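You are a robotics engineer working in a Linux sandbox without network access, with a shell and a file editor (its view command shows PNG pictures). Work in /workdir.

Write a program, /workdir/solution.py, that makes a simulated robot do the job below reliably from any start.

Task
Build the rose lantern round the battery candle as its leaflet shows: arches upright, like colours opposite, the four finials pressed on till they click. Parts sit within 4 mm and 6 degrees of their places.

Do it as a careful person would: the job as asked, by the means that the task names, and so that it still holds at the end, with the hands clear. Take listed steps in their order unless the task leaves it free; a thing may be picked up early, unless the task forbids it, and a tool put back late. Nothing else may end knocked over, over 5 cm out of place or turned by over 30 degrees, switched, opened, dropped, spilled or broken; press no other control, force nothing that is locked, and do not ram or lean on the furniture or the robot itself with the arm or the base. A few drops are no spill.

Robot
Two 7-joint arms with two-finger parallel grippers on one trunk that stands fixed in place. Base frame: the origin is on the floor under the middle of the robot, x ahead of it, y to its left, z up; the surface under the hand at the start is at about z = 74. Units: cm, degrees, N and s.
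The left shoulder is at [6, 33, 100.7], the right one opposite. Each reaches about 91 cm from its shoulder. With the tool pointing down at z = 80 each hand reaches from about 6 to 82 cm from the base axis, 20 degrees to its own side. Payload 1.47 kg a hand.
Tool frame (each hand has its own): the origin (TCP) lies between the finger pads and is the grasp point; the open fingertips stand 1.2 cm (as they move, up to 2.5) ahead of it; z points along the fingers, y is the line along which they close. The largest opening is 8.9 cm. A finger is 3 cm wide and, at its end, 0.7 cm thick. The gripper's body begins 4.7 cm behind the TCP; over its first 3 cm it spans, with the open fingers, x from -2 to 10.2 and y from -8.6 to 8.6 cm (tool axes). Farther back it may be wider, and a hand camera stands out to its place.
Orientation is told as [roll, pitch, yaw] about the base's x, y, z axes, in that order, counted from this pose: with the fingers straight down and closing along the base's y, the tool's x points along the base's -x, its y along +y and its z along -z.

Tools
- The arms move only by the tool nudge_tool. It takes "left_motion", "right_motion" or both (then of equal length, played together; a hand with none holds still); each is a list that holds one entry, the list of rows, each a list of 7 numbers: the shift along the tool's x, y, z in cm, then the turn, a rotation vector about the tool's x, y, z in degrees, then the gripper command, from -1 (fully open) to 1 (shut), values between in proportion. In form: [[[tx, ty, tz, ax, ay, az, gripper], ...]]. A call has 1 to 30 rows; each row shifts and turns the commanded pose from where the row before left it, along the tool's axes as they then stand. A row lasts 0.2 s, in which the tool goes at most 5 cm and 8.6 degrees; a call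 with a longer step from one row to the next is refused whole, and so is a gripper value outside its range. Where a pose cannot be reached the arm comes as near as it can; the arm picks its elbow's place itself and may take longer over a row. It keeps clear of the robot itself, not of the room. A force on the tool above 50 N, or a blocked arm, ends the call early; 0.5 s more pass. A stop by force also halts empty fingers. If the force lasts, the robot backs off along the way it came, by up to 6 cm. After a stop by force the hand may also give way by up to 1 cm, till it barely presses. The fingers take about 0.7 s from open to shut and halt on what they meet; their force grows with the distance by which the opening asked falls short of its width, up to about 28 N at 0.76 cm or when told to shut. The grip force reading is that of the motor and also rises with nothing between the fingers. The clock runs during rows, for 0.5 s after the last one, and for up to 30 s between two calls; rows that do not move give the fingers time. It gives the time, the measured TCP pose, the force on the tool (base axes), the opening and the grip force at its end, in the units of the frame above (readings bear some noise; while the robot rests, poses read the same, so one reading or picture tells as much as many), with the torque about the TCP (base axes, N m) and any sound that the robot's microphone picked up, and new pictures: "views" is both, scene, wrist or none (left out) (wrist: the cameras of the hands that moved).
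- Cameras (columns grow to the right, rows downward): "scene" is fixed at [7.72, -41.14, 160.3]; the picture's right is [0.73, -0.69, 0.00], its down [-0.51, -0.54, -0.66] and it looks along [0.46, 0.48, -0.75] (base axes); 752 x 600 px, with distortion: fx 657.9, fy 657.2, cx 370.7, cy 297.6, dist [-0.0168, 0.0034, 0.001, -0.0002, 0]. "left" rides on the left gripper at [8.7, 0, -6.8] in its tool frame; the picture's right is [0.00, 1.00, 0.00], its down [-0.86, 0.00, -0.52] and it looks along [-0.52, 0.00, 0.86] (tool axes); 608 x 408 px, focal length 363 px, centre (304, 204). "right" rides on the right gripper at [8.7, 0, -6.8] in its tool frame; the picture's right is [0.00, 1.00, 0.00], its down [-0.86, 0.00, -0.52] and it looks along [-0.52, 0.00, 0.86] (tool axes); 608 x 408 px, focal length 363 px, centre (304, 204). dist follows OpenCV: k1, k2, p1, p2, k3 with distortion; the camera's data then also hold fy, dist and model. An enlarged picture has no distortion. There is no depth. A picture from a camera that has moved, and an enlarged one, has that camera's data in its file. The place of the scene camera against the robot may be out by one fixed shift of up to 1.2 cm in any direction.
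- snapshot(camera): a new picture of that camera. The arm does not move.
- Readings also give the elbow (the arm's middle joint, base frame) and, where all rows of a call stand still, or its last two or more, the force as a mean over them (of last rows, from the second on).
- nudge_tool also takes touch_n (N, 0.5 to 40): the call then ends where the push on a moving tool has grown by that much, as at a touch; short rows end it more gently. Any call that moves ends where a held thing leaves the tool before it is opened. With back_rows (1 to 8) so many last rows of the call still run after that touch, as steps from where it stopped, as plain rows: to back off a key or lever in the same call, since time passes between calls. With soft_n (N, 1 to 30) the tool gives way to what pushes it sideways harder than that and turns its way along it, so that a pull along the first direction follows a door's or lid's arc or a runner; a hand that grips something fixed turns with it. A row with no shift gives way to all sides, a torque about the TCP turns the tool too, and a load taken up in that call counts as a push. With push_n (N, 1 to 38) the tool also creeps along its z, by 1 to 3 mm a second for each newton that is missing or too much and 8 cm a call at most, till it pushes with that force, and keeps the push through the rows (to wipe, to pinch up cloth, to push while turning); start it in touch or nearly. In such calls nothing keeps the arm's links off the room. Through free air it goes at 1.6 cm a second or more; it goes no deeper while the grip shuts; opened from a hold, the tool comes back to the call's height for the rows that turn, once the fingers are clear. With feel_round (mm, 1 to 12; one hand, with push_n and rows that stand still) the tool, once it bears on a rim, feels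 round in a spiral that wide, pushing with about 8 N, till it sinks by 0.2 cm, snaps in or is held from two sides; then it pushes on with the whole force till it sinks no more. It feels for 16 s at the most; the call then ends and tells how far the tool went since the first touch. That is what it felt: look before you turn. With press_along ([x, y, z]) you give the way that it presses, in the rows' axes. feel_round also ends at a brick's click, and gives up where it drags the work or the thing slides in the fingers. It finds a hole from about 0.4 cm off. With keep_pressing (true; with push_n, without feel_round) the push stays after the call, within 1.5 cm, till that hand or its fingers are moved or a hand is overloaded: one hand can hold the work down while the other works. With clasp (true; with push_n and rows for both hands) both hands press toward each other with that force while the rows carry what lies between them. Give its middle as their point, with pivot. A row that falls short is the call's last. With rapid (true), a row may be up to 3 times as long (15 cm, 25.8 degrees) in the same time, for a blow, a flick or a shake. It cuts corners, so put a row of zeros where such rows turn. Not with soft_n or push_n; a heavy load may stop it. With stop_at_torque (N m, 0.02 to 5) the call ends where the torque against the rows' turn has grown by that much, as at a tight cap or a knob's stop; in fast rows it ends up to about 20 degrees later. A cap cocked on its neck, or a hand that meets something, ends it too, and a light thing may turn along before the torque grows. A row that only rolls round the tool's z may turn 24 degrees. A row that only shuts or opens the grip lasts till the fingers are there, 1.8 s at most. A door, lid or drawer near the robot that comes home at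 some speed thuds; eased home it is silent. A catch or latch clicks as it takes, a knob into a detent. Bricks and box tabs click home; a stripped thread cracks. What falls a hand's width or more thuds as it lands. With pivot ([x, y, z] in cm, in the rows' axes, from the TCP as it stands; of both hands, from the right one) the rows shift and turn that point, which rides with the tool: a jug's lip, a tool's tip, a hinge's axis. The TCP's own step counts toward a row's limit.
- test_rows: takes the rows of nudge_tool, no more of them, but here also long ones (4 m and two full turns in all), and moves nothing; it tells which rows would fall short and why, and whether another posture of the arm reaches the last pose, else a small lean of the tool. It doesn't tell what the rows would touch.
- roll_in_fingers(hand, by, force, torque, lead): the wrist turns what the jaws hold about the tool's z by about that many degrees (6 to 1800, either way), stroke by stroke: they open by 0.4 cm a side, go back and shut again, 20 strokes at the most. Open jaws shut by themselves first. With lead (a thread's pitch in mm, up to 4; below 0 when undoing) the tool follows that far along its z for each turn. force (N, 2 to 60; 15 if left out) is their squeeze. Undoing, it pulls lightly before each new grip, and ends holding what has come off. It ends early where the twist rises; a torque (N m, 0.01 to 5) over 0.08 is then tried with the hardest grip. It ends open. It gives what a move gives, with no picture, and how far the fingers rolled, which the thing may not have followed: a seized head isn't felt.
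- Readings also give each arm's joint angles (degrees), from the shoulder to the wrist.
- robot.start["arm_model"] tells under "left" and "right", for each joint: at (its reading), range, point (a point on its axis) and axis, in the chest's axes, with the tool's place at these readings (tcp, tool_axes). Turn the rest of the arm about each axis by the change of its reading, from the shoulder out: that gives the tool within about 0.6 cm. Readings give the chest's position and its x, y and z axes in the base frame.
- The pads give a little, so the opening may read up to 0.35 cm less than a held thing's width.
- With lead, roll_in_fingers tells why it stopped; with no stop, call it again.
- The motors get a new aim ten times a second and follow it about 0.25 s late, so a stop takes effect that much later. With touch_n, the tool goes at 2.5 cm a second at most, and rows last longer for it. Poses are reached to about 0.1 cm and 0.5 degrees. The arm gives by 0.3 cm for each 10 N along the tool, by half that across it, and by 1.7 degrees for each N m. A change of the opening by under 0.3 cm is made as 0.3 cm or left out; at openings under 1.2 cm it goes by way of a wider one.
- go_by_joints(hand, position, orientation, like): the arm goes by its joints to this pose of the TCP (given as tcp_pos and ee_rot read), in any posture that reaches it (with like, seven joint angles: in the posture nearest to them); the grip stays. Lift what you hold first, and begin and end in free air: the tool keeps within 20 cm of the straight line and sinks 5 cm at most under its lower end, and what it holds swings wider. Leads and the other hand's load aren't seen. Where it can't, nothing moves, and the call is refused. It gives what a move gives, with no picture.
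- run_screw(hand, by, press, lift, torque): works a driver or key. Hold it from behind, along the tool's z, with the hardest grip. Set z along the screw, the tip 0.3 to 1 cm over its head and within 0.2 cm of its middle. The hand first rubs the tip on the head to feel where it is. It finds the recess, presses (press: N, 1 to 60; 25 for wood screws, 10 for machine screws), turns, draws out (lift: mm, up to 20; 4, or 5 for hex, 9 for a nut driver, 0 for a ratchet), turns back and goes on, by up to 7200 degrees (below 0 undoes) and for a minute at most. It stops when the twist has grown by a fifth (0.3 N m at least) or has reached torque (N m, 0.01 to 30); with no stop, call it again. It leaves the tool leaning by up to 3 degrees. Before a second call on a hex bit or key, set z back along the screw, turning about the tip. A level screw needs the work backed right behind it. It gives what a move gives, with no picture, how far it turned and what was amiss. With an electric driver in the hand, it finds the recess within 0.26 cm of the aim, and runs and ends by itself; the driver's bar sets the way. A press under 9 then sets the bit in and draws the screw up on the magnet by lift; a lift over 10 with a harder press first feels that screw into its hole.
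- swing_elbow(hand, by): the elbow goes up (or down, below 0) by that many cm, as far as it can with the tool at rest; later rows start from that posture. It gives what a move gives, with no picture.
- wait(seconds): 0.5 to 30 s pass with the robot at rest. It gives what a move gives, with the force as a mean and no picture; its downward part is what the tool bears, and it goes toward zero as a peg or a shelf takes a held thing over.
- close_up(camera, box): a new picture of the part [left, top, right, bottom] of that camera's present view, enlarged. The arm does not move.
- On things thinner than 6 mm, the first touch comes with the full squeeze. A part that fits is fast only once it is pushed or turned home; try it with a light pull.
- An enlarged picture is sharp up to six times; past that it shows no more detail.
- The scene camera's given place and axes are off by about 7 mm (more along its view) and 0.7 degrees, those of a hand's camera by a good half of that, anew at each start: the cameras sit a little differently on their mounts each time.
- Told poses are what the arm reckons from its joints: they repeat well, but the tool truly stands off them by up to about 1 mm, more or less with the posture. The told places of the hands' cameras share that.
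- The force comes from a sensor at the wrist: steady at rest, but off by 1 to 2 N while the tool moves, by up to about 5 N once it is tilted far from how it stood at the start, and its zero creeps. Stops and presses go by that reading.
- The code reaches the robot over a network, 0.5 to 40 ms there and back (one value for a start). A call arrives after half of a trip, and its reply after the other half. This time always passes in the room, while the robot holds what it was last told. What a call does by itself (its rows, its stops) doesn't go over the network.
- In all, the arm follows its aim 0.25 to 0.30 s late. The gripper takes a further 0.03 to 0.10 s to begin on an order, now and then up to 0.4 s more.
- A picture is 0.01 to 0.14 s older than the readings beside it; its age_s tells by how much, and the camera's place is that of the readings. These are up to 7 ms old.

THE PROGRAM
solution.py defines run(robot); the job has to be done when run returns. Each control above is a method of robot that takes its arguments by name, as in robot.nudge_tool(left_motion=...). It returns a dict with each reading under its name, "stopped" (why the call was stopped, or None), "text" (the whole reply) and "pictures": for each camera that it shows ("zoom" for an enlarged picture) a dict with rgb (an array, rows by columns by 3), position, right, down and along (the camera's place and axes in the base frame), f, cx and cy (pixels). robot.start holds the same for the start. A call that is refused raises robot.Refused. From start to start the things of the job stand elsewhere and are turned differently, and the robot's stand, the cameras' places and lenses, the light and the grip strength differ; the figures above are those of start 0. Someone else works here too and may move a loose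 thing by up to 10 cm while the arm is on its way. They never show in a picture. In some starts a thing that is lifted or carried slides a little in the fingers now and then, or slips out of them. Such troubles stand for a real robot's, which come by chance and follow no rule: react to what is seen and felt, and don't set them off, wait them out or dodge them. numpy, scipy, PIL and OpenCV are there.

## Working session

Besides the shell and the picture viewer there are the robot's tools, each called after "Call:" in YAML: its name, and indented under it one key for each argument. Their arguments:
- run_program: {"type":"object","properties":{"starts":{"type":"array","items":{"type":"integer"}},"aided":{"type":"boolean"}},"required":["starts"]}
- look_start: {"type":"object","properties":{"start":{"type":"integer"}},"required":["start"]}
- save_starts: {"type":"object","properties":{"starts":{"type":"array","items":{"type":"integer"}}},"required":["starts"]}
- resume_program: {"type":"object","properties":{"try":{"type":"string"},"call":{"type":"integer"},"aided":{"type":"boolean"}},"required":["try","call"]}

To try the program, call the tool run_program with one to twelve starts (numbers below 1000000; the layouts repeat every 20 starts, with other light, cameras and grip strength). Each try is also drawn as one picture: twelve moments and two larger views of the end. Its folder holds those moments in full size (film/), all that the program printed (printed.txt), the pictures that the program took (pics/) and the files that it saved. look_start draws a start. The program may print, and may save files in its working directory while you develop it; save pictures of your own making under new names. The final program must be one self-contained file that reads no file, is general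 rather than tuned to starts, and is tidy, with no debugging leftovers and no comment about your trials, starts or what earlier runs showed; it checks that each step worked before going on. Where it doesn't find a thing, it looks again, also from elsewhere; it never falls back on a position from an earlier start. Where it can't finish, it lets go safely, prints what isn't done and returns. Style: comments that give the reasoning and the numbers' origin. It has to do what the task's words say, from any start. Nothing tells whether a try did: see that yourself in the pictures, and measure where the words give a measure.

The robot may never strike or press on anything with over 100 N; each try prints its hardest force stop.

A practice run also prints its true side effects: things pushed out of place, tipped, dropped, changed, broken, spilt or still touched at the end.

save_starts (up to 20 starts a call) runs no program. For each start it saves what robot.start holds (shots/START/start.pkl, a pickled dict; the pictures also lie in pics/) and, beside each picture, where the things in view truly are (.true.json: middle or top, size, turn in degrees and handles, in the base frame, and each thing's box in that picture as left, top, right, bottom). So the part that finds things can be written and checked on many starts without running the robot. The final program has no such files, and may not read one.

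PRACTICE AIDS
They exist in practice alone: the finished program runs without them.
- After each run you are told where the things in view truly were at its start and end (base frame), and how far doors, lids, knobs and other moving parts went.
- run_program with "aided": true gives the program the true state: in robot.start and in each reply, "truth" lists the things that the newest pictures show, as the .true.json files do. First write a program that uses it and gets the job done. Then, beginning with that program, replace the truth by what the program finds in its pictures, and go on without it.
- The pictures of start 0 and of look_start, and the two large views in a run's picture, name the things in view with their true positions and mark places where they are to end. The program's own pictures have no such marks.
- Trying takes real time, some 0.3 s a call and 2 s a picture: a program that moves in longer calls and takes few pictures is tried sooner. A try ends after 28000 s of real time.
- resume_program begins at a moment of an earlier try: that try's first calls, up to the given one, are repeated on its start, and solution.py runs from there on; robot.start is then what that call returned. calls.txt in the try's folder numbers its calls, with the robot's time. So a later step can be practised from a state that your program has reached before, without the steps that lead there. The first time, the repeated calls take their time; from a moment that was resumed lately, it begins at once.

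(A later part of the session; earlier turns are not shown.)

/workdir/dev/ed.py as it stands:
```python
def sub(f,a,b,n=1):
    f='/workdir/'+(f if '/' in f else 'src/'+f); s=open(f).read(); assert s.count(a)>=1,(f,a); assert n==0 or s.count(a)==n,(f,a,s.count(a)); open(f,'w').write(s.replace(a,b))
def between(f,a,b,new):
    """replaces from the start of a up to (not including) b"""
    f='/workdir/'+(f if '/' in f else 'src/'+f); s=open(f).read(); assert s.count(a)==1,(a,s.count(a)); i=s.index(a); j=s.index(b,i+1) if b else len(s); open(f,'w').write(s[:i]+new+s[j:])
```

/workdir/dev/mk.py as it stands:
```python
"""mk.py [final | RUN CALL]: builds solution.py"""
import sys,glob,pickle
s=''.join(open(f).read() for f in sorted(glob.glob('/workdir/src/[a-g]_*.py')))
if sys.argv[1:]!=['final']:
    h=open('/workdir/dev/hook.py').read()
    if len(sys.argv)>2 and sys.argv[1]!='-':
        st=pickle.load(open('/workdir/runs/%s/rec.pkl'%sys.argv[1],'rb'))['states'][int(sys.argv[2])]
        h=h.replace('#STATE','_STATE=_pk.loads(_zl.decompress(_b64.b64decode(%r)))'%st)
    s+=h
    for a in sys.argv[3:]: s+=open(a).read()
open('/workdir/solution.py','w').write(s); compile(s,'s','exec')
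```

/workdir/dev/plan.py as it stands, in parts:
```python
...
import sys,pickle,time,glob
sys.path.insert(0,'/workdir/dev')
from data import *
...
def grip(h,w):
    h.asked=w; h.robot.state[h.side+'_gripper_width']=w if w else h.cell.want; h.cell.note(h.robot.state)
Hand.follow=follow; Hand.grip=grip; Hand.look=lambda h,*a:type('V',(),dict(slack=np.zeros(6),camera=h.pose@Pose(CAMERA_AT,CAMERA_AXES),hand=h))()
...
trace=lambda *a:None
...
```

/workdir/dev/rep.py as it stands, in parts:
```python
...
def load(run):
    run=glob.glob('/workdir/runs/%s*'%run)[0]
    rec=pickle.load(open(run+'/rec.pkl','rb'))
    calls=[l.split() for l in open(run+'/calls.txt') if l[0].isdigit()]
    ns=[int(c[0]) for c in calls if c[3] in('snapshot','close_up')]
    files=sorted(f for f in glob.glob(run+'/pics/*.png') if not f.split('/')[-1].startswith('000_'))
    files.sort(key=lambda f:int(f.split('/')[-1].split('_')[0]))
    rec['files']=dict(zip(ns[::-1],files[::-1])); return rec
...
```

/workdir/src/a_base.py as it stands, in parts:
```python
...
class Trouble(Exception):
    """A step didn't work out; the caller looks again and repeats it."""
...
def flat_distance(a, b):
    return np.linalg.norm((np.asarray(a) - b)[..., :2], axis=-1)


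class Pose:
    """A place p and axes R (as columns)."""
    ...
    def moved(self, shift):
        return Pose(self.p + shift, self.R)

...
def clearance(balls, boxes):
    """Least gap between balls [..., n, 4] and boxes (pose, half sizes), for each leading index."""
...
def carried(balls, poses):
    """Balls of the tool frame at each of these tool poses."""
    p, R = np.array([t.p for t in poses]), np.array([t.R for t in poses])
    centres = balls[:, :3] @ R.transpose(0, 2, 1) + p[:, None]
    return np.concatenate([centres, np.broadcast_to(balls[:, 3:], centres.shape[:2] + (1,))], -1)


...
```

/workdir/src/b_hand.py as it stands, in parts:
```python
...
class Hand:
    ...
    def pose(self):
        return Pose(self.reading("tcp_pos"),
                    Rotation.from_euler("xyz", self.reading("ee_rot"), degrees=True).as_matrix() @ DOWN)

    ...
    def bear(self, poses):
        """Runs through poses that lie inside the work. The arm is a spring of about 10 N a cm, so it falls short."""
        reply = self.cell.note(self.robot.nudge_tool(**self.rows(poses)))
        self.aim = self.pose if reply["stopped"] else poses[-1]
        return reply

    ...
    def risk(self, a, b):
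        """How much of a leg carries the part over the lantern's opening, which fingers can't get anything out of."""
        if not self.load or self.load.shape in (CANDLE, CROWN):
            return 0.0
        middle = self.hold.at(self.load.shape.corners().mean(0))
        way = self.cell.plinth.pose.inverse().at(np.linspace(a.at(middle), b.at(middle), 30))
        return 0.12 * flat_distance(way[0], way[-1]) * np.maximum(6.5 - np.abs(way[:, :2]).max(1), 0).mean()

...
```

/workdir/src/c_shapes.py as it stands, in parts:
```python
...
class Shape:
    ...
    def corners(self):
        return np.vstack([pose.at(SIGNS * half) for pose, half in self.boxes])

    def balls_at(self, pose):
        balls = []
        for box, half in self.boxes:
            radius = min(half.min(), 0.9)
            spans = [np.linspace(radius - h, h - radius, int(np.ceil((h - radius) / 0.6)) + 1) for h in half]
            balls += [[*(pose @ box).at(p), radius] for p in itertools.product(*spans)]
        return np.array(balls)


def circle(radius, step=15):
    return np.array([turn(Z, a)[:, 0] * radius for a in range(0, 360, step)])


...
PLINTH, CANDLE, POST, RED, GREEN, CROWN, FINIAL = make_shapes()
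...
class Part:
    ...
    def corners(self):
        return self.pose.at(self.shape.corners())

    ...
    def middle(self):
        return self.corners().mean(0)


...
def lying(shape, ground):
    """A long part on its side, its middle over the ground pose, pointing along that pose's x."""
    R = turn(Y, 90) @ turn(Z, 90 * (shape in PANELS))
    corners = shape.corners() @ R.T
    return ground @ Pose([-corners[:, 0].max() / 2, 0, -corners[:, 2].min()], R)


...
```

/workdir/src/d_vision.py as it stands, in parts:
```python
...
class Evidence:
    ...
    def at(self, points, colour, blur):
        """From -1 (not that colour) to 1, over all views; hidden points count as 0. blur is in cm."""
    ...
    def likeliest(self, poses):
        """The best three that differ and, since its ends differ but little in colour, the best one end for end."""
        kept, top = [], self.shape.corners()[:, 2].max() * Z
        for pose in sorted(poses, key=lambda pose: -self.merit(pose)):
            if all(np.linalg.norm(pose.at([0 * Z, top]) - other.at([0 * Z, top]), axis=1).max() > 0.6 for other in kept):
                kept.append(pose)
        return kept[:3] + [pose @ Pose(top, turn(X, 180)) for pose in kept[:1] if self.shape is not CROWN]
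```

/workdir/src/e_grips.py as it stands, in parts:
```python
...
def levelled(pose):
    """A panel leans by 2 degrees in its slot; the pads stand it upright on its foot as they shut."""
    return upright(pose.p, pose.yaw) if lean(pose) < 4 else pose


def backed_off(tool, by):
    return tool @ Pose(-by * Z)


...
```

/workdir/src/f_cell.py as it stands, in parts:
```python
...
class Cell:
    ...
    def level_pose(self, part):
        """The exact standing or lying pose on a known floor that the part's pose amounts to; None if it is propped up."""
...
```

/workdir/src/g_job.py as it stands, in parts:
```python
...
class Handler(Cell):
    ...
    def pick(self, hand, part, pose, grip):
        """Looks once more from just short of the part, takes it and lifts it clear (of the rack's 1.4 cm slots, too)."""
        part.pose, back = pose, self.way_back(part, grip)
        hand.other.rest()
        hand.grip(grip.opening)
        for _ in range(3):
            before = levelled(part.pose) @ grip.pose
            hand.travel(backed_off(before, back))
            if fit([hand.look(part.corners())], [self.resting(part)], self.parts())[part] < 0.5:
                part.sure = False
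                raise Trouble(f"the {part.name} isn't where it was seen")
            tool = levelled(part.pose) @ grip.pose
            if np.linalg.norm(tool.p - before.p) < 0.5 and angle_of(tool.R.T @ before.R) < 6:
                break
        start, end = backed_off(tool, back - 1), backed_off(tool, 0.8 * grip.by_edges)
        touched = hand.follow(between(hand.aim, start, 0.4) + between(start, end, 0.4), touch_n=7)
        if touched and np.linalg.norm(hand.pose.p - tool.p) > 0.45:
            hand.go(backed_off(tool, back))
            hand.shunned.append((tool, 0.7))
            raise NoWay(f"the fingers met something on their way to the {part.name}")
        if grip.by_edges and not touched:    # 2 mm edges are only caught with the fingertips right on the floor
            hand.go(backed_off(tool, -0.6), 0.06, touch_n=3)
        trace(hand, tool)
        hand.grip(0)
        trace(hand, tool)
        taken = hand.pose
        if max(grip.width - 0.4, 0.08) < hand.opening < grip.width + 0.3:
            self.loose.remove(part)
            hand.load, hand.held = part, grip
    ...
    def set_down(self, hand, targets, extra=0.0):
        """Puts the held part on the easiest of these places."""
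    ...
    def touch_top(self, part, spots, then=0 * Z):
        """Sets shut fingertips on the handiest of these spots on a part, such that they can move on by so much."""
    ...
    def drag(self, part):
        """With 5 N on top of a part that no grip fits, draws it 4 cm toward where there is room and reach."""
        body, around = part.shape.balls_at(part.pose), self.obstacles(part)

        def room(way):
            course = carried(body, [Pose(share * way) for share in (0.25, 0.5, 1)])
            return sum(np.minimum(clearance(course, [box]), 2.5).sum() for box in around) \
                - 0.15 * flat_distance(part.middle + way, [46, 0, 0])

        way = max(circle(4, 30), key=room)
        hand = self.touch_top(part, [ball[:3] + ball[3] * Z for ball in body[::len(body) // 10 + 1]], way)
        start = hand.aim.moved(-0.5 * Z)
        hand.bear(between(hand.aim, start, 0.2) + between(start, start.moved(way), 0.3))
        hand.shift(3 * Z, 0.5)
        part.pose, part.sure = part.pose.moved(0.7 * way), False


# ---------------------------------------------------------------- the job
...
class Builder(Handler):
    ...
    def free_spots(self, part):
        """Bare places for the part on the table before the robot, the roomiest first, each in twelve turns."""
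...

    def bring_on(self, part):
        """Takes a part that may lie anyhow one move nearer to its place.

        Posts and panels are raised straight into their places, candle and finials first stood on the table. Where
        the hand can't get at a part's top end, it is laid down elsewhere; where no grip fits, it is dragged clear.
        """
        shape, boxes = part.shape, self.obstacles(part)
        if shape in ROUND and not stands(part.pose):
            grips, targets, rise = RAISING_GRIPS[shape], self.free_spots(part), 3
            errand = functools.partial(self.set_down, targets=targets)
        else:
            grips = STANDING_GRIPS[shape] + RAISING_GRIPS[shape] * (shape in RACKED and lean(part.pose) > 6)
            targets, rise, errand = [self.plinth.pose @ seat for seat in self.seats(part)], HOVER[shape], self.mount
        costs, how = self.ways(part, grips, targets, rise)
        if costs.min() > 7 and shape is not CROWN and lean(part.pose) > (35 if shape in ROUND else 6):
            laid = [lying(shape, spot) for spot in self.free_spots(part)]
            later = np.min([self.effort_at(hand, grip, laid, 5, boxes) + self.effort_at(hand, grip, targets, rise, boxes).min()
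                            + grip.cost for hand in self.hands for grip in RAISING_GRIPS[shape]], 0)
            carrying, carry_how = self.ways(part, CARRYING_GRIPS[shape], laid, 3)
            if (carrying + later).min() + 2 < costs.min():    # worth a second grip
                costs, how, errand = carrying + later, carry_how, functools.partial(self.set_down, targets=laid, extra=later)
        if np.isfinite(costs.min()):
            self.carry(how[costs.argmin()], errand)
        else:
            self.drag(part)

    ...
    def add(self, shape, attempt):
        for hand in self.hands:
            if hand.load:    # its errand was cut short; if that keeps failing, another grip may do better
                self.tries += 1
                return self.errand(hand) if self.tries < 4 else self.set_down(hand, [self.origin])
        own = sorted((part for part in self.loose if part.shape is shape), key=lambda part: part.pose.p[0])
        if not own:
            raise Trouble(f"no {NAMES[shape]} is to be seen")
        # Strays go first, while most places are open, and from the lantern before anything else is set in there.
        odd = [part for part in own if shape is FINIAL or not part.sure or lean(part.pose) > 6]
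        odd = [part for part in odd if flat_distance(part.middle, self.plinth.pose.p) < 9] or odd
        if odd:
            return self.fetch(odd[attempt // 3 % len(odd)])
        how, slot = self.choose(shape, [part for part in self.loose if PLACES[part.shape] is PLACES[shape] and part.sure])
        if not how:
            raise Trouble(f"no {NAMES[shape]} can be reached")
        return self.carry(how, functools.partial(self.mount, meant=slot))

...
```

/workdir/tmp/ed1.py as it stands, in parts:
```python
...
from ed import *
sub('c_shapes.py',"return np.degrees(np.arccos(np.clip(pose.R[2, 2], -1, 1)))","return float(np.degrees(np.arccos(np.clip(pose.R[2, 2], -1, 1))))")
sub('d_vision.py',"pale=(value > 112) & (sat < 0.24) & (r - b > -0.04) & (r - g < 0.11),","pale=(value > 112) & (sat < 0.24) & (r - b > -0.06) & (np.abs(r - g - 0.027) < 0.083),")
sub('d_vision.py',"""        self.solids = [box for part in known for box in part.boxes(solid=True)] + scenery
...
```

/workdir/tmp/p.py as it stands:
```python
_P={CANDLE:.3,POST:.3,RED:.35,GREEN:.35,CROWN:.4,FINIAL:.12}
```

View /workdir/tmp/a.png

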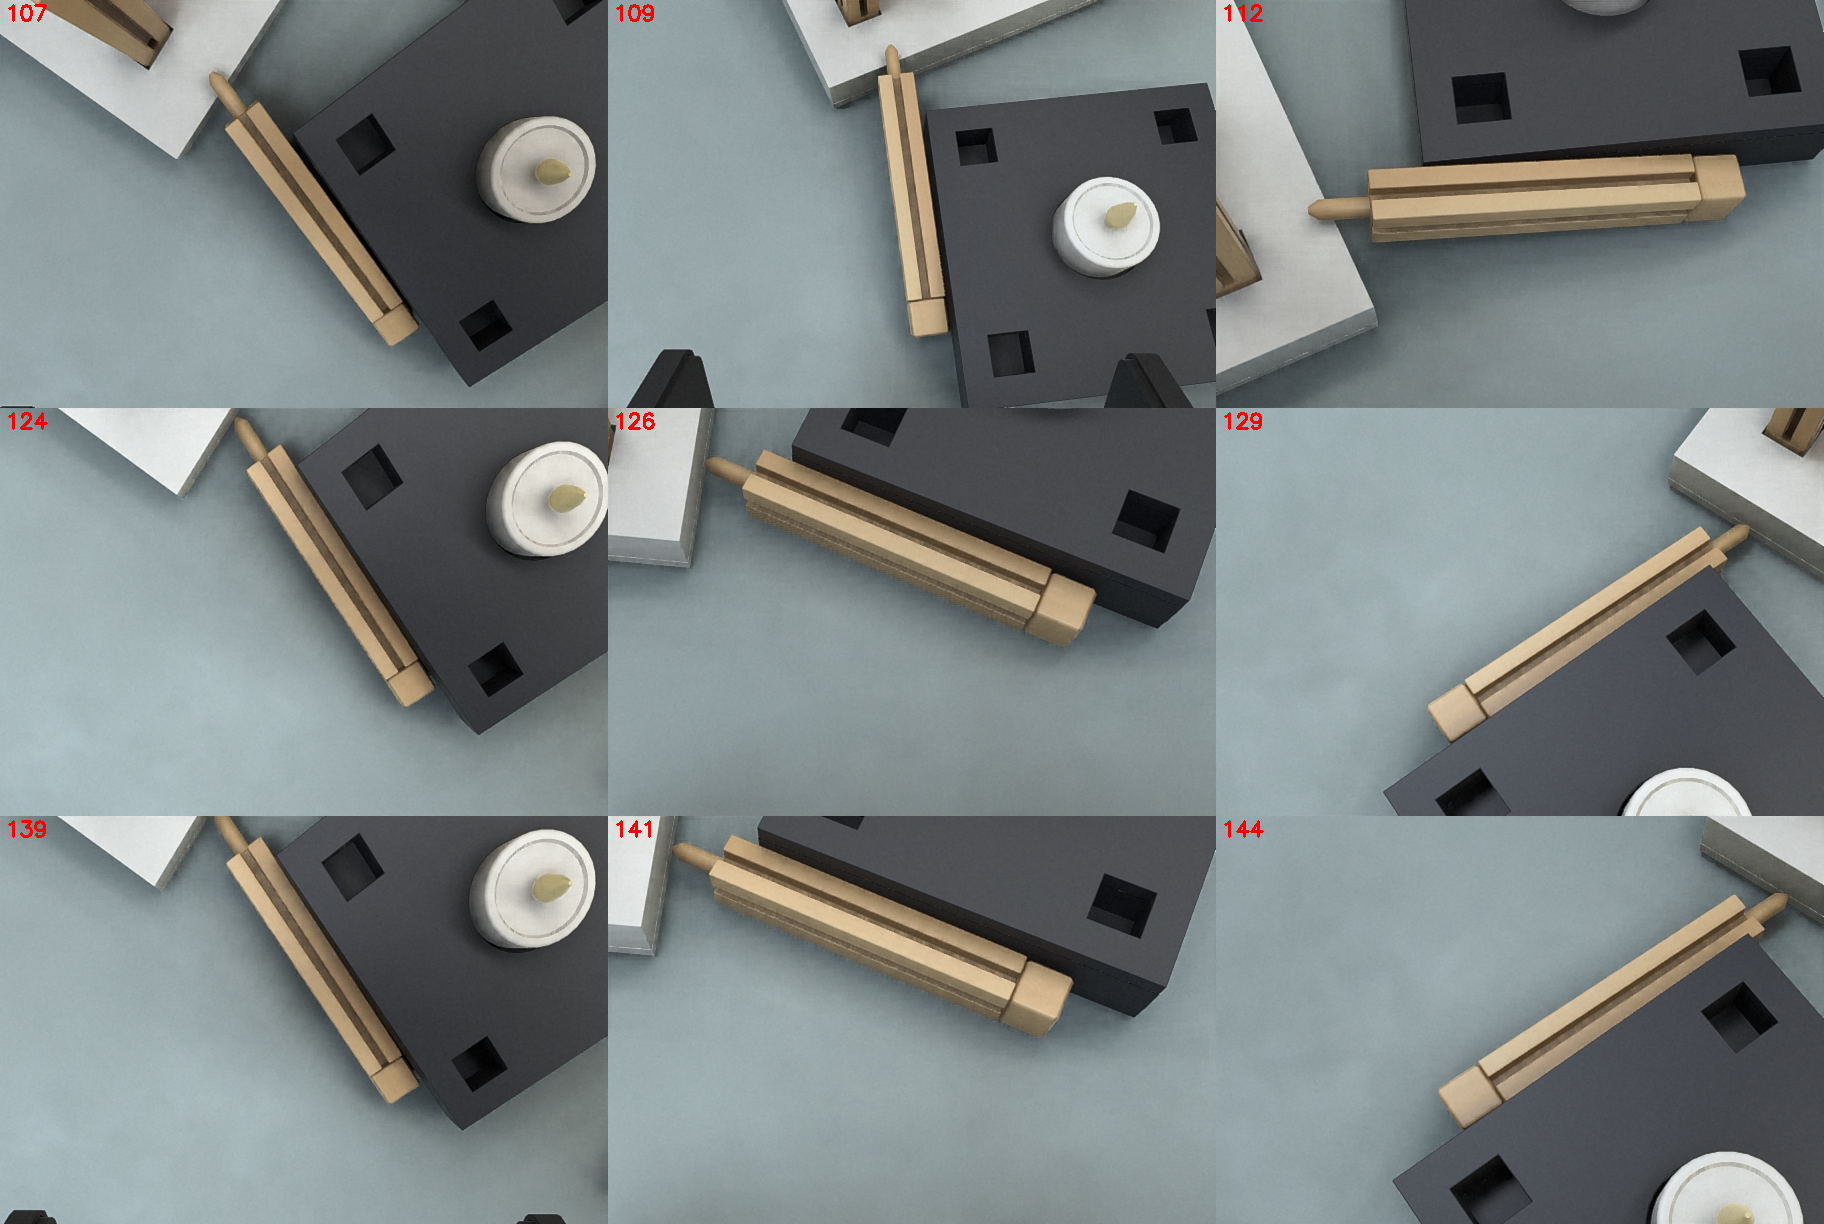

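```bash
cd /workdir && cat > tmp/ed3.py <<'EOF'
import sys; sys.path.insert(0,'/workdir/dev')
from ed import *
sub('c_shapes.py',"""    def balls_at(self, pose):""","""    @functools.cached_property
    def middle(self):
        return (self.corners().min(0) + self.corners().max(0)) / 2

    def balls_at(self, pose):""")
sub('c_shapes.py',"        return self.corners().mean(0)\n","        return self.pose.at(self.shape.middle)\n")
sub('c_shapes.py',"""    corners = shape.corners() @ R.T
    return ground @ Pose([-corners[:, 0].max() / 2, 0, -corners[:, 2].min()], R)""","""    return ground @ Pose([-shape.middle[2], 0, -(shape.corners() @ R[2]).min()], R)""")
sub('b_hand.py',"self.hold.at(self.load.shape.corners().mean(0))","self.hold.at(self.load.shape.middle)")
sub('d_vision.py',"kept, top = [], self.shape.corners()[:, 2].max() * Z","kept, top = [], 2 * self.shape.middle")
sub('g_job.py',"""        start, end = backed_off(tool, back - 1), backed_off(tool, 0.8 * grip.by_edges)
""","""        flat = grip.by_edges and bool(self.level_pose(part))
        start, end = backed_off(tool, back - 1), backed_off(tool, 0.8 * flat)
""")
sub('g_job.py',"if grip.by_edges and not touched:","if flat and not touched:")
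between('g_job.py',"        def room(way):","        hand = self.touch_top(part, [ball",'''        def room(way):
            course = carried(body, [Pose(share * way) for share in (0, 0.25, 0.5, 1)])
            gaps = np.array([clearance(course, [box]) for box in around])
            pushed = np.maximum(np.minimum(gaps[:, :1], 0.5) - gaps, 0)    # nothing else is to be moved along
            return (np.minimum(gaps, 2.5) - 10 * pushed).sum() - 0.15 * flat_distance(part.middle + way, [46, 0, 0])

        way = max(circle(4, 15), key=room)
''')
sub('g_job.py',"""        start = hand.aim.moved(-0.5 * Z)
        hand.bear(between(hand.aim, start, 0.2) + between(start, start.moved(way), 0.3))
""","""        start = hand.aim.moved(-0.5 * Z)
        hand.shunned.append((start, 2))    # should it fail, another spot or slant may do better
        trace(hand, Pose(part.middle))
        hand.bear(between(hand.aim, start, 0.2) + between(start, start.moved(way), 0.3))
        trace(hand, start)
""")
sub('g_job.py',"""    def bring_on(self, part):""","""    def put_aside(self, hand):
        \"\"\"Puts the held part back or, failing that, on the table: flat if the grip allows, else just as it hangs.\"\"\"
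        part = hand.load
        part.pose = hand.pose @ hand.hold
        spots, hanging = self.free_spots(part), part.pose.moved(-np.r_[part.middle[:2], part.corners()[:, 2].min()])
        laid = [lying(part.shape, spot) for spot in spots if part.shape is not CROWN]
        hand.shunned.append((levelled(self.origin) @ hand.held.pose, 0.7))
        self.set_down(hand, [self.origin, *laid, *(spot @ hanging for spot in spots)],
                      np.repeat([0, 15, 30], [1, len(laid), len(spots)]))

    def bring_on(self, part):""")
sub('g_job.py',"else self.set_down(hand, [self.origin])","else self.put_aside(hand)")
sub('g_job.py',"                    self.set_down(hand, [self.origin])","                    self.put_aside(hand)")
sub('dev/plan.py',"else h.cell.want;","else getattr(h.cell,'want',0);")
EOF
python tmp/ed3.py; grep -n "middle" src/*.py | grep -v "^src/a_base" | cut -c1-170
```

```text
src/b_hand.py:150:        middle = self.hold.at(self.load.shape.middle)
src/b_hand.py:151:        way = self.cell.plinth.pose.inverse().at(np.linspace(a.at(middle), b.at(middle), 30))
src/b_hand.py:171:        middle = [Pose([x, y * self.sign, 107], tool_axes(180 + yaw * self.sign, 10))
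src/b_hand.py:174:        poses = [now, goal, *ways_out(goal), *ways_out(now), *middle, *round_about]
src/b_hand.py:241:        middle = HALF_PICTURE + np.clip((uv.min(0) + uv.max(0)) / 2, (share - 1) * HALF_PICTURE,
src/b_hand.py:243:        box = np.r_[middle - share * HALF_PICTURE, middle + share * HALF_PICTURE].round().astype(int).tolist()
src/c_shapes.py:25:    def square(self, middle, half, step=0.4):
src/c_shapes.py:26:        corners = middle + CORNERS * half / 4.5
src/c_shapes.py:30:    def ring(self, middle, radius, count):
src/c_shapes.py:33:        self.lines = np.vstack([self.lines, np.hstack([middle + radius * out, np.cross(Z, out)])])
src/c_shapes.py:75:    def middle(self):
src/c_shapes.py:96:    """Origins lie in the middle of the underside (the plinth's in its top), z up, y along the grip."""
src/c_shapes.py:108:        middle = s * (6 - CROWN_BAR / 2)
src/c_shapes.py:109:        crown.box([middle - CROWN_BAR / 2, -6, 0], [middle + CROWN_BAR / 2, 6, CROWN_THICK])
src/c_shapes.py:110:        crown.box([-6, middle - CROWN_BAR / 2, 0], [6, middle + CROWN_BAR / 2, CROWN_THICK])
src/c_shapes.py:189:    def middle(self):
src/c_shapes.py:190:        return self.pose.at(self.shape.middle)
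src/c_shapes.py:202:    """A long part on its side, its middle over the ground pose, pointing along that pose's x."""
src/c_shapes.py:204:    return ground @ Pose([-shape.middle[2], 0, -(shape.corners() @ R[2]).min()], R)
src/d_vision.py:102:    return Freedom([part], [play] * 3, swing * [1, 1, 0.01 if part.shape in ROUND else 1], Pose(part.middle, part.pose.R))
src/d_vision.py:265:        # The middle of the peak's plateau.
src/d_vision.py:278:    middle = mean_at(dark, circle(2.6))
src/d_vision.py:279:    odd = 0 if window is None else 0.6 * (middle if window else 1 - middle)
src/d_vision.py:388:        for _ in range(2):    # the second time with the outline's middle on the blob's
src/d_vision.py:392:            middle = np.argwhere(outline)[:, ::-1].mean(0) if outline.any() else at
src/d_vision.py:393:            pose = pose.moved(spot - view.on_level((middle + 0.5) / grain - 0.5, spot[2]))
src/d_vision.py:458:        n, middle = 6000, spots.mean(0)
src/d_vision.py:465:        p, R, size = p[best], R[best], np.linalg.norm(spots - middle, axis=1).max()
src/d_vision.py:473:            moved = (p + R @ middle)[:, None] + moves[..., :3] - turned @ middle
src/d_vision.py:484:        kept, top = [], 2 * self.shape.middle
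src/e_grips.py:19:    """The middle of the pads, 0.8 cm ahead of the TCP, on a point. Tilting buys reach and costs view."""
src/e_grips.py:48:        """Measured from the ground under the lying part's middle."""
src/f_cell.py:49:        among = but and clearance(np.r_[but.middle[:2], TABLE, 0][None], self.rails) < 0
src/f_cell.py:79:        pose, middle, low = part.pose, part.middle, part.corners()[:, 2].min()
src/f_cell.py:80:        floor = self.floor_at(middle, low)
src/f_cell.py:82:            level = upright(np.r_[(2 * middle - pose.p)[:2], floor], pose.yaw)
src/f_cell.py:84:            level = lying(part.shape, upright(np.r_[middle[:2], floor], heading(pose.R[:, 2])))
src/f_cell.py:94:            return Freedom([part], [0.3, 0.3, 0.03], [0.1, 0.4, 5], upright(part.middle, heading(level.R[:, 2])))
src/f_cell.py:96:        return Freedom([part], [0.3, 0.3, 0.03], swing, Pose(2 * part.middle - level.p, level.R))
src/f_cell.py:218:                    other.shape is shape and flat_distance(other.middle, part.middle) < 1 for other in before)
src/f_cell.py:220:                        flat_distance(part.middle, other.middle) > 1.5 for other in self.loose):
src/g_job.py:24:        spot, boxes = part.middle, [box for other in self.parts(part) for box in other.boxes()]
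src/g_job.py:43:        rough, spot, views = part.pose, part.middle, []
src/g_job.py:141:            R = tool_axes(bearing + 180, slope - 69)    # the target shows 10 degrees above the picture's middle
src/g_job.py:253:        wish = np.array([tilt / 15 + flat_distance(spot, part.middle) / 3 for spot, tilt, _ in turns])
src/g_job.py:277:            return (np.minimum(gaps, 2.5) - 10 * pushed).sum() - 0.15 * flat_distance(part.middle + way, [46, 0, 0])
src/g_job.py:283:        trace(hand, Pose(part.middle))
src/g_job.py:343:        size = np.linalg.norm(part.corners() - part.middle, axis=1).max()
src/g_job.py:361:        spots, hanging = self.free_spots(part), part.pose.moved(-np.r_[part.middle[:2], part.corners()[:, 2].min()])
src/g_job.py:421:        odd = [part for part in odd if flat_distance(part.middle, self.plinth.pose.p) < 9] or odd
```

```bash
cd /workdir && cat > tmp/ed4.py <<'EOF'
import sys; sys.path.insert(0,'/workdir/dev')
from ed import *
sub('g_job.py',"""                part.sure = False
                raise Trouble(f"the {part.name} isn't where it was seen")
            tool = levelled""","""                part.sure = False
                hand.shunned.append((before, 0.7))    # if it is still there, this view doesn't show it well
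                raise Trouble(f"the {part.name} isn't where it was seen")
            tool = levelled""")
EOF
python tmp/ed4.py; (timeout 540 python dev/mc.py 1 70 > tmp/mc1.txt 2>&1 &) ; timeout 540 python dev/mc.py 2 70 > tmp/mc2.txt 2>&1; sleep 2; cat tmp/mc1.txt tmp/mc2.txt | grep -c ' ok '; cat tmp/mc1.txt tmp/mc2.txt | grep  -E 'FAIL|PUSH|!|Error' | cut -c1-230
```

```text
55
9 post 4 [ 61.9 -10.7  74.8] h-112 plinth [ 70. -14.] ok 12s PUSH po:rR2
10 candle 0 [ 61.2 -23.6  76.3] h-59 plinth [63. -2.] ok 20s PUSH PUSH ca:lC3 ca:rR0 ca:rS1
14 candle 0 [ 58.6 -10.5  76.3] h40 plinth [65.  2.] ok 14s PUSH ca:rC1 ca:rR0 ca:lS3
```

```bash
cd /workdir; echo '_P={CANDLE:.25,POST:.35,RED:.35,GREEN:.35,CROWN:.3,FINIAL:.1}; _CAP=6' > tmp/p.py; python dev/mk.py - - tmp/p.py dev/drop.py
```

```text
(no output)
```

Call:
run_program:
  starts: [0,1,2,5,9,10,13,14]
  aided: true

```text
start 0: the program ran to its end; ended at 1947 s after 926 calls; force stops 0; side effects: none; picture: runs/032_start0/film.png
truly, at the start (base frame, cm): lantern plinth middle [50.5, -1.0, 75.2], turned -173.0 degrees; grooved post middle [50.0, 12.0, 81.3], turned -90.0 degrees; red window panel middle [50.2, 22.0, 79.5], turned -90.0 degrees; grooved post middle [55.0, 12.0, 81.3], turned -90.0 degrees; green window panel middle [55.2, 22.0, 79.5], turned -90.0 degrees; grooved post middle [60.0, 12.0, 81.3], turned -90.0 degrees; red window panel middle [60.2, 22.0, 79.5], turned -90.0 degrees; grooved post middle [65.0, 12.0, 81.3], turned -90.0 degrees; green window panel middle [65.2, 22.0, 79.5], turned -90.0 degrees; lantern crown middle [62.0, -21.8, 75.6], turned -90.0 degrees; battery candle middle [60.2, -33.3, 76.3], turned -43.0 degrees; finial middle [41.1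, -23.7, 74.8], turned 119.0 degrees; finial middle [52.5, -22.8, 75.2], turned 160.0 degrees; finial middle [53.7, -31.9, 75.2], turned 35.0 degrees; finial middle [48.9, -30.6, 75.2], turned 65.0 degrees; lantern parts tray middle [58.0, -25.3, 74.6], turned -90.0 degrees
truly, at the end (base frame, cm): lantern plinth middle [50.5, -1.0, 75.2], turned -173.0 degrees; grooved post middle [55.6, -4.9, 81.5], turned -84.0 degrees; red window panel middle [51.2, -5.4, 81.3], turned 7.0 degrees; grooved post middle [54.4, 4.1, 81.5], turned -83.0 degrees; green window panel middle [46.1, -1.6, 81.3], turned 97.0 degrees; grooved post middle [45.5, 2.9, 81.5], turned -83.0 degrees; red window panel middle [50.0, 3.5, 81.3], turned 7.0 degrees; grooved post middle [46.6, -6.0, 81.5], turned -172.0 degrees; green window panel middle [55.0, -0.4, 81.3], turned 98.0 degrees; lantern crown middle [50.5, -1.0, 86.8], turned -82.0 degrees; battery candle middle [50.6, -1.0, 77.8], turned -93.0 degrees; finial middle [45.5, 2.9, 88.5], turned 129.0 degrees; finial middle [46.6, -6.0, 88.5], turned 138.0 degrees; finial middle [55.6, -4.9, 88.5], turned -66.0 degrees; finial middle [54.4, 4.1, 88.5], turned 141.0 degrees; folded cream t-shirt middle [55.5, -50.4, 77.1], turned -89.0 degrees
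[926] Done: the lantern is built.

start 1: the program ran to its end; ended at 1483 s after 625 calls; force stops 0; side effects: none; picture: runs/032_start1/film.png
truly, at the start (base frame, cm): lantern plinth middle [56.1, -1.5, 75.2], turned 174.0 degrees; grooved post middle [50.0, 12.0, 81.3], turned -90.0 degrees; red window panel middle [50.2, 22.0, 79.5], turned -90.0 degrees; grooved post middle [55.0, 12.0, 81.3], turned -90.0 degrees; green window panel middle [55.2, 22.0, 79.5], turned -90.0 degrees; grooved post middle [60.0, 12.0, 81.3], turned -90.0 degrees; red window panel middle [60.2, 22.0, 79.5], turned -90.0 degrees; grooved post middle [65.0, 12.0, 81.3], turned -90.0 degrees; green window panel middle [65.2, 22.0, 79.5], turned -90.0 degrees; lantern crown middle [62.0, -21.8, 75.6], turned -90.0 degrees; battery candle middle [48.3, -34.0, 76.3], turned 150.0 degrees; finial middle [37.8, -17.3, 74.8], turned 144.0 degrees; finial middle [53.3, -22.8, 75.2], turned 69.0 degrees; finial middle [54.4, -31.0, 75.2], turned -90.0 degrees; finial middle [68.5, -34.0, 75.2], turned 157.0 degrees; panel rack middle [57.5, 18.0, 75.0], turned -90.0 degrees
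truly, at the end (base frame, cm): lantern plinth middle [56.2, -1.6, 75.2], turned 174.0 degrees; red window panel middle [44.8, 21.2, 80.7], turned -91.0 degrees; grooved post middle [51.2, -5.6, 81.5], turned 174.0 degrees; green window panel middle [46.0, 22.1, 79.5], turned -91.0 degrees; red window panel middle [50.8, 22.1, 79.5], turned -91.0 degrees; grooved post middle [52.1, 3.3, 81.5], turned -96.0 degrees; green window panel middle [55.7, 22.1, 79.5], turned -91.0 degrees; lantern crown middle [62.0, -21.8, 75.6], turned -90.0 degrees; battery candle middle [56.2, -1.5, 77.8], turned 175.0 degrees; finial middle [37.8, -17.3, 74.8], turned 144.0 degrees; finial middle [53.1, -22.8, 75.2], turned 159.0 degrees; finial middle [54.2, -31.1, 75.2], turned -170.0 degrees; finial middle [68.4, -33.8, 75.2], turned 110.0 degrees; folded cream t-shirt middle [55.5, -50.4, 77.1], turned -89.0 degrees; folded cream t-shirt middle [56.5, -50.0, 75.0], turned -91.0 degrees
[625] Not done: red panel, red panel, green panel, green panel, crown, finial, finial, finial, finial.

start 2: the program ran to its end; ended at 1344 s after 709 calls; force stops 0; side effects: none; picture: runs/032_start2/film.png
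truly, at the start (base frame, cm): lantern plinth middle [51.2, -7.8, 75.2], turned -28.0 degrees; grooved post middle [50.0, 7.0, 81.3], turned -90.0 degrees; red window panel middle [50.2, 17.0, 79.5], turned -90.0 degrees; grooved post middle [55.0, 7.0, 81.3], turned -90.0 degrees; green window panel middle [55.2, 17.0, 79.5], turned -90.0 degrees; grooved post middle [60.0, 7.0, 81.3], turned -90.0 degrees; red window panel middle [60.2, 17.0, 79.5], turned -90.0 degrees; grooved post middle [65.0, 7.0, 81.3], turned -90.0 degrees; green window panel middle [65.2, 17.0, 79.5], turned -90.0 degrees; lantern crown middle [62.0, -26.8, 75.6], turned -90.0 degrees; battery candle middle [59.3, -38.7, 76.3], turned -112.0 degrees; finial middle [48.0, -21.9, 75.2], turned 21.0 degrees; finial middle [54.7, -40.2, 75.2], turned 65.0 degrees; finial middle [66.7, -39.2, 75.2], turned 104.0 degrees; finial middle [47.5, -32.1, 75.2], turned 6.0 degrees; lantern parts tray middle [58.0, -30.3, 74.6], turned -90.0 degrees
truly, at the end (base frame, cm): lantern plinth middle [51.1, -7.8, 75.2], turned -28.0 degrees; grooved post middle [53.0, -13.9, 81.5], turned -118.0 degrees; red window panel middle [55.1, -9.9, 81.3], turned -117.0 degrees; grooved post middle [49.3, -1.7, 81.5], turned -118.0 degrees; green window panel middle [53.2, -3.9, 81.3], turned -28.0 degrees; grooved post middle [45.1, -9.7, 81.5], turned -28.0 degrees; red window panel middle [47.2, -5.7, 81.3], turned -118.0 degrees; grooved post middle [57.2, -5.9, 81.5], turned -118.0 degrees; green window panel middle [49.0, -11.8, 81.3], turned -28.0 degrees; lantern crown middle [51.2, -7.9, 86.8], turned -27.0 degrees; battery candle middle [51.2, -7.8, 77.8], turned 10.0 degrees; finial middle [57.2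, -5.9, 88.5], turned 16.0 degrees; finial middle [45.1, -9.7, 88.5], turned -134.0 degrees; finial middle [53.0, -13.9, 88.5], turned 13.0 degrees; finial middle [49.3, -1.7, 88.5], turned 46.0 degrees; folded cream t-shirt middle [55.5, -55.4, 77.1], turned -89.0 degrees
[709] Done: the lantern is built.

start 5: the program ran to its end; ended at 1542 s after 777 calls; force stops 0; side effects: none; picture: runs/032_start5/film.png
truly, at the start (base frame, cm): lantern plinth middle [51.1, -2.8, 75.2], turned 4.0 degrees; grooved post middle [50.0, 12.0, 81.3], turned -90.0 degrees; red window panel middle [50.2, 22.0, 79.5], turned -90.0 degrees; grooved post middle [55.0, 12.0, 81.3], turned -90.0 degrees; green window panel middle [55.2, 22.0, 79.5], turned -90.0 degrees; grooved post middle [60.0, 12.0, 81.3], turned -90.0 degrees; red window panel middle [60.2, 22.0, 79.5], turned -90.0 degrees; grooved post middle [65.0, 12.0, 81.3], turned -90.0 degrees; green window panel middle [65.2, 22.0, 79.5], turned -90.0 degrees; lantern crown middle [62.0, -21.8, 75.6], turned -90.0 degrees; battery candle middle [56.5, -32.1, 76.3], turned -1.0 degrees; finial middle [50.5, -22.8, 75.6], turned -90.0 degrees; finial middle [69.0, -31.6, 75.2], turned 46.0 degrees; finial middle [47.5, -19.1, 75.2], turned 5.0 degrees; panel rack middle [57.5, 18.0, 75.0], turned -90.0 degrees; lantern parts tray middle [58.0, -25.3, 74.6], turned -90.0 degrees
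truly, at the end (base frame, cm): lantern plinth middle [51.1, -2.8, 75.2], turned 4.0 degrees; grooved post middle [46.9, -7.6, 81.5], turned -176.0 degrees; red window panel middle [51.4, -7.2, 81.3], turned 4.0 degrees; grooved post middle [55.3, 2.0, 81.5], turned -86.0 degrees; green window panel middle [46.6, -3.0, 81.3], turned 94.0 degrees; grooved post middle [55.9, -6.9, 81.5], turned -176.0 degrees; red window panel middle [50.8, 1.7, 81.3], turned 4.0 degrees; grooved post middle [46.3, 1.4, 81.5], turned -86.0 degrees; green window panel middle [55.6, -2.5, 81.3], turned -86.0 degrees; lantern crown middle [51.1, -2.7, 86.8], turned -86.0 degrees; battery candle middle [51.1, -2.7, 77.8], turned -27.0 degrees; finial middle [55.3, 2.0, 88.5], turned -11.0 degrees; finial middle [46.9, -7.6, 88.5], turned -56.0 degrees; finial middle [55.9, -6.9, 88.5], turned -11.0 degrees; finial middle [46.3, 1.4, 88.5], turned -76.0 degrees; folded cream t-shirt middle [55.5, -50.4, 77.1], turned -89.0 degrees
[777] Done: the lantern is built.

start 9: the program ran to its end; ended at 2512 s after 1185 calls; force stops 0; side effects: none; picture: runs/032_start9/film.png
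truly, at the start (base frame, cm): lantern plinth middle [70.1, -14.1, 75.2], turned 78.0 degrees; grooved post middle [60.0, 2.0, 81.3], turned -90.0 degrees; red window panel middle [60.2, 12.0, 79.5], turned -90.0 degrees; grooved post middle [65.0, 2.0, 81.3], turned -90.0 degrees; green window panel middle [65.2, 12.0, 79.5], turned -90.0 degrees; grooved post middle [70.0, 2.0, 81.3], turned -90.0 degrees; red window panel middle [70.2, 12.0, 79.5], turned -90.0 degrees; grooved post middle [75.0, 2.0, 81.3], turned -90.0 degrees; green window panel middle [75.2, 12.0, 79.5], turned -90.0 degrees; lantern crown middle [72.0, -31.8, 75.6], turned -90.0 degrees; battery candle middle [78.3, -44.6, 76.3], turned -147.0 degrees; finial middle [63.3, -26.2, 75.2], turned -125.0 degrees; finial middle [73.0, -42.8, 75.2], turned 15.0 degrees; finial middle [65.6, -45.0, 75.2], turned 46.0 degrees; finial middle [64.5, -41.6, 75.2], turned 26.0 degrees; lantern parts tray middle [68.0, -35.3, 74.6], turned -90.0 degrees
truly, at the end (base frame, cm): lantern plinth middle [70.1, -14.1, 75.2], turned 78.0 degrees; grooved post middle [73.6, -19.4, 81.5], turned 78.0 degrees; red window panel middle [65.7, -13.1, 81.3], turned -102.0 degrees; grooved post middle [64.8, -17.5, 81.5], turned 78.0 degrees; green window panel middle [69.2, -18.4, 81.3], turned 168.0 degrees; grooved post middle [75.4, -10.6, 81.5], turned -102.0 degrees; red window panel middle [74.5, -15.0, 81.3], turned -102.0 degrees; grooved post middle [66.6, -8.7, 81.5], turned -102.0 degrees; green window panel middle [71.0, -9.7, 81.3], turned 168.0 degrees; lantern crown middle [70.1, -14.0, 86.8], turned -102.0 degrees; finial middle [11.7, 11.7, 5.4], turned 138.0 degrees; finial middle [64.8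, -17.5, 88.5], turned 1.0 degrees; finial middle [80.6, -12.3, 74.8], turned -42.0 degrees; finial middle [66.6, -8.7, 88.5], turned -1.0 degrees
[1185] Not done: finial, finial.

start 10: the program ran to its end; ended at 1954 s after 977 calls; force stops 0; side effects: none; picture: runs/032_start10/film.png
truly, at the start (base frame, cm): lantern plinth middle [62.8, -2.1, 75.2], turned 67.0 degrees; grooved post middle [59.5, 13.0, 81.3], turned -95.0 degrees; red window panel middle [60.6, 23.0, 79.5], turned -95.0 degrees; grooved post middle [64.5, 12.6, 81.3], turned -95.0 degrees; green window panel middle [65.6, 22.5, 79.5], turned -95.0 degrees; grooved post middle [69.5, 12.2, 81.3], turned -95.0 degrees; red window panel middle [70.6, 22.1, 79.5], turned -95.0 degrees; grooved post middle [74.5, 11.7, 81.3], turned -95.0 degrees; green window panel middle [75.5, 21.7, 79.5], turned -95.0 degrees; lantern crown middle [72.0, -21.8, 75.6], turned -90.0 degrees; battery candle middle [74.7, -34.2, 76.3], turned 101.0 degrees; finial middle [47.9, -13.1, 74.8], turned 130.0 degrees; finial middle [57.7, -23.0, 75.2], turned -133.0 degrees; finial middle [64.3, -35.4, 75.2], turned 23.0 degrees; finial middle [59.9, -26.9, 75.2], turned 42.0 degrees; lantern parts tray middle [68.0, -25.3, 74.6], turned -90.0 degrees
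truly, at the end (base frame, cm): lantern plinth middle [62.8, -1.5, 75.2], turned 72.0 degrees; grooved post middle [68.5, 1.4, 81.5], turned -108.0 degrees; red window panel middle [61.4, -5.9, 81.3], turned -18.0 degrees; grooved post middle [59.9, 4.1, 81.5], turned -108.0 degrees; grooved post middle [57.2, -4.4, 81.5], turned -108.0 degrees; red window panel middle [64.2, 2.7, 81.3], turned 162.0 degrees; grooved post middle [65.8, -7.2, 81.5], turned 72.0 degrees; green window panel middle [58.6, -0.1, 81.3], turned -108.0 degrees; lantern crown middle [62.8, -1.5, 86.8], turned -17.0 degrees; battery candle middle [62.9, -1.5, 77.8], turned -117.0 degrees; finial middle [57.2, -4.4, 88.5], turned 116.0 degrees; finial middle [68.5, 1.4, 88.5], turned -93.0 degrees; finial middle [65.8, -7.2, 88.5], turned -88.0 degrees; finial middle [59.9, 4.1, 88.5], turned -34.0 degrees; folded cream t-shirt middle [65.5, -50.4, 77.1], turned -89.0 degrees
[977] Done: the lantern is built.

start 13: the program ran to its end; ended at 1555 s after 797 calls; force stops 0; side effects: none; picture: runs/032_start13/film.png
truly, at the start (base frame, cm): lantern plinth middle [55.0, -2.0, 75.2], turned -175.0 degrees; grooved post middle [50.0, 12.0, 81.3], turned -90.0 degrees; red window panel middle [50.2, 22.0, 79.5], turned -90.0 degrees; grooved post middle [55.0, 12.0, 81.3], turned -90.0 degrees; green window panel middle [55.2, 22.0, 79.5], turned -90.0 degrees; grooved post middle [60.0, 12.0, 81.3], turned -90.0 degrees; red window panel middle [60.2, 22.0, 79.5], turned -90.0 degrees; grooved post middle [65.0, 12.0, 81.3], turned -90.0 degrees; green window panel middle [65.2, 22.0, 79.5], turned -90.0 degrees; lantern crown middle [62.0, -21.8, 75.6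], turned -90.0 degrees; battery candle middle [65.7, -34.2, 76.3], turned -167.0 degrees; finial middle [52.9, -16.4, 75.2], turned 68.0 degrees; finial middle [57.5, -29.9, 75.2], turned 62.0 degrees; finial middle [49.3, -34.0, 75.2], turned 98.0 degrees; finial middle [47.4, -30.0, 75.2], turned -49.0 degrees; lantern parts tray middle [58.0, -25.3, 74.6], turned -90.0 degrees
truly, at the end (base frame, cm): lantern plinth middle [55.0, -2.0, 75.2], turned -175.0 degrees; grooved post middle [59.9, -6.1, 81.5], turned -86.0 degrees; red window panel middle [55.4, -6.5, 81.3], turned 5.0 degrees; grooved post middle [50.1, 2.0, 81.5], turned -85.0 degrees; green window panel middle [59.4, -1.6, 81.3], turned -85.0 degrees; grooved post middle [59.0, 2.9, 81.5], turned -84.0 degrees; red window panel middle [54.6, 2.5, 81.3], turned 6.0 degrees; grooved post middle [50.9, -6.9, 81.5], turned 5.0 degrees; green window panel middle [50.5, -2.4, 81.3], turned -85.0 degrees; lantern crown middle [55.0, -2.0, 86.8], turned -84.0 degrees; battery candle middle [54.9, -2.0, 77.8], turned -42.0 degrees; finial middle [50.9, -6.9, 88.5], turned -9.0 degrees; finial middle [59.8, -6.1, 88.5], turned -41.0 degrees; finial middle [59.0, 2.9, 88.5], turned -8.0 degrees; finial middle [50.1, 2.0, 88.5], turned -41.0 degrees; folded cream t-shirt middle [55.5, -50.4, 77.1], turned -89.0 degrees
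[797] Done: the lantern is built.

start 14: the program ran to its end; ended at 1245 s after 658 calls; force stops 0; side effects: none; picture: runs/032_start14/film.png
truly, at the start (base frame, cm): lantern plinth middle [64.8, 2.0, 75.2], turned -52.0 degrees; grooved post middle [55.0, 17.0, 81.3], turned -90.0 degrees; red window panel middle [55.2, 27.0, 79.5], turned -90.0 degrees; grooved post middle [60.0, 17.0, 81.3], turned -90.0 degrees; green window panel middle [60.2, 27.0, 79.5], turned -90.0 degrees; grooved post middle [65.0, 17.0, 81.3], turned -90.0 degrees; red window panel middle [65.2, 27.0, 79.5], turned -90.0 degrees; grooved post middle [70.0, 17.0, 81.3], turned -90.0 degrees; green window panel middle [70.2, 27.0, 79.5], turned -90.0 degrees; lantern crown middle [67.0, -16.8, 75.6], turned -90.0 degrees; battery candle middle [56.1, -29.2, 76.3], turned -14.0 degrees; finial middle [46.7, -6.0, 74.8], turned -151.0 degrees; finial middle [56.0, -20.9, 75.2], turned 171.0 degrees; finial middle [72.5, -29.3, 75.2], turned 141.0 degrees; finial middle [72.8, -25.8, 75.2], turned 85.0 degrees; lantern parts tray middle [63.0, -20.3, 74.6], turned -90.0 degrees
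truly, at the end (base frame, cm): lantern plinth middle [64.8, 2.0, 75.2], turned -51.0 degrees; grooved post middle [71.1, 1.3, 81.5], turned 129.0 degrees; red window panel middle [68.3, 4.8, 81.3], turned -52.0 degrees; grooved post middle [58.5, 2.7, 81.5], turned -141.0 degrees; green window panel middle [62.0, 5.5, 81.3], turned 38.0 degrees; grooved post middle [64.1, -4.3, 81.5], turned -142.0 degrees; red window panel middle [61.2, -0.9, 81.3], turned -52.0 degrees; grooved post middle [65.5, 8.3, 81.5], turned -141.0 degrees; green window panel middle [67.6, -1.6, 81.3], turned 39.0 degrees; lantern crown middle [64.7, 2.0, 86.8], turned -51.0 degrees; battery candle middle [64.8, 2.0, 77.8], turned -66.0 degrees; finial middle [58.5, 2.7, 88.5], turned -22.0 degrees; finial middle [64.1, -4.3, 88.5], turned -171.0 degrees; finial middle [65.5, 8.3, 88.5], turned -94.0 degrees; finial middle [71.1, 1.3, 88.5], turned 24.0 degrees; folded cream t-shirt middle [60.5, -45.4, 77.1], turned -89.0 degrees
[658] Done: the lantern is built.
```

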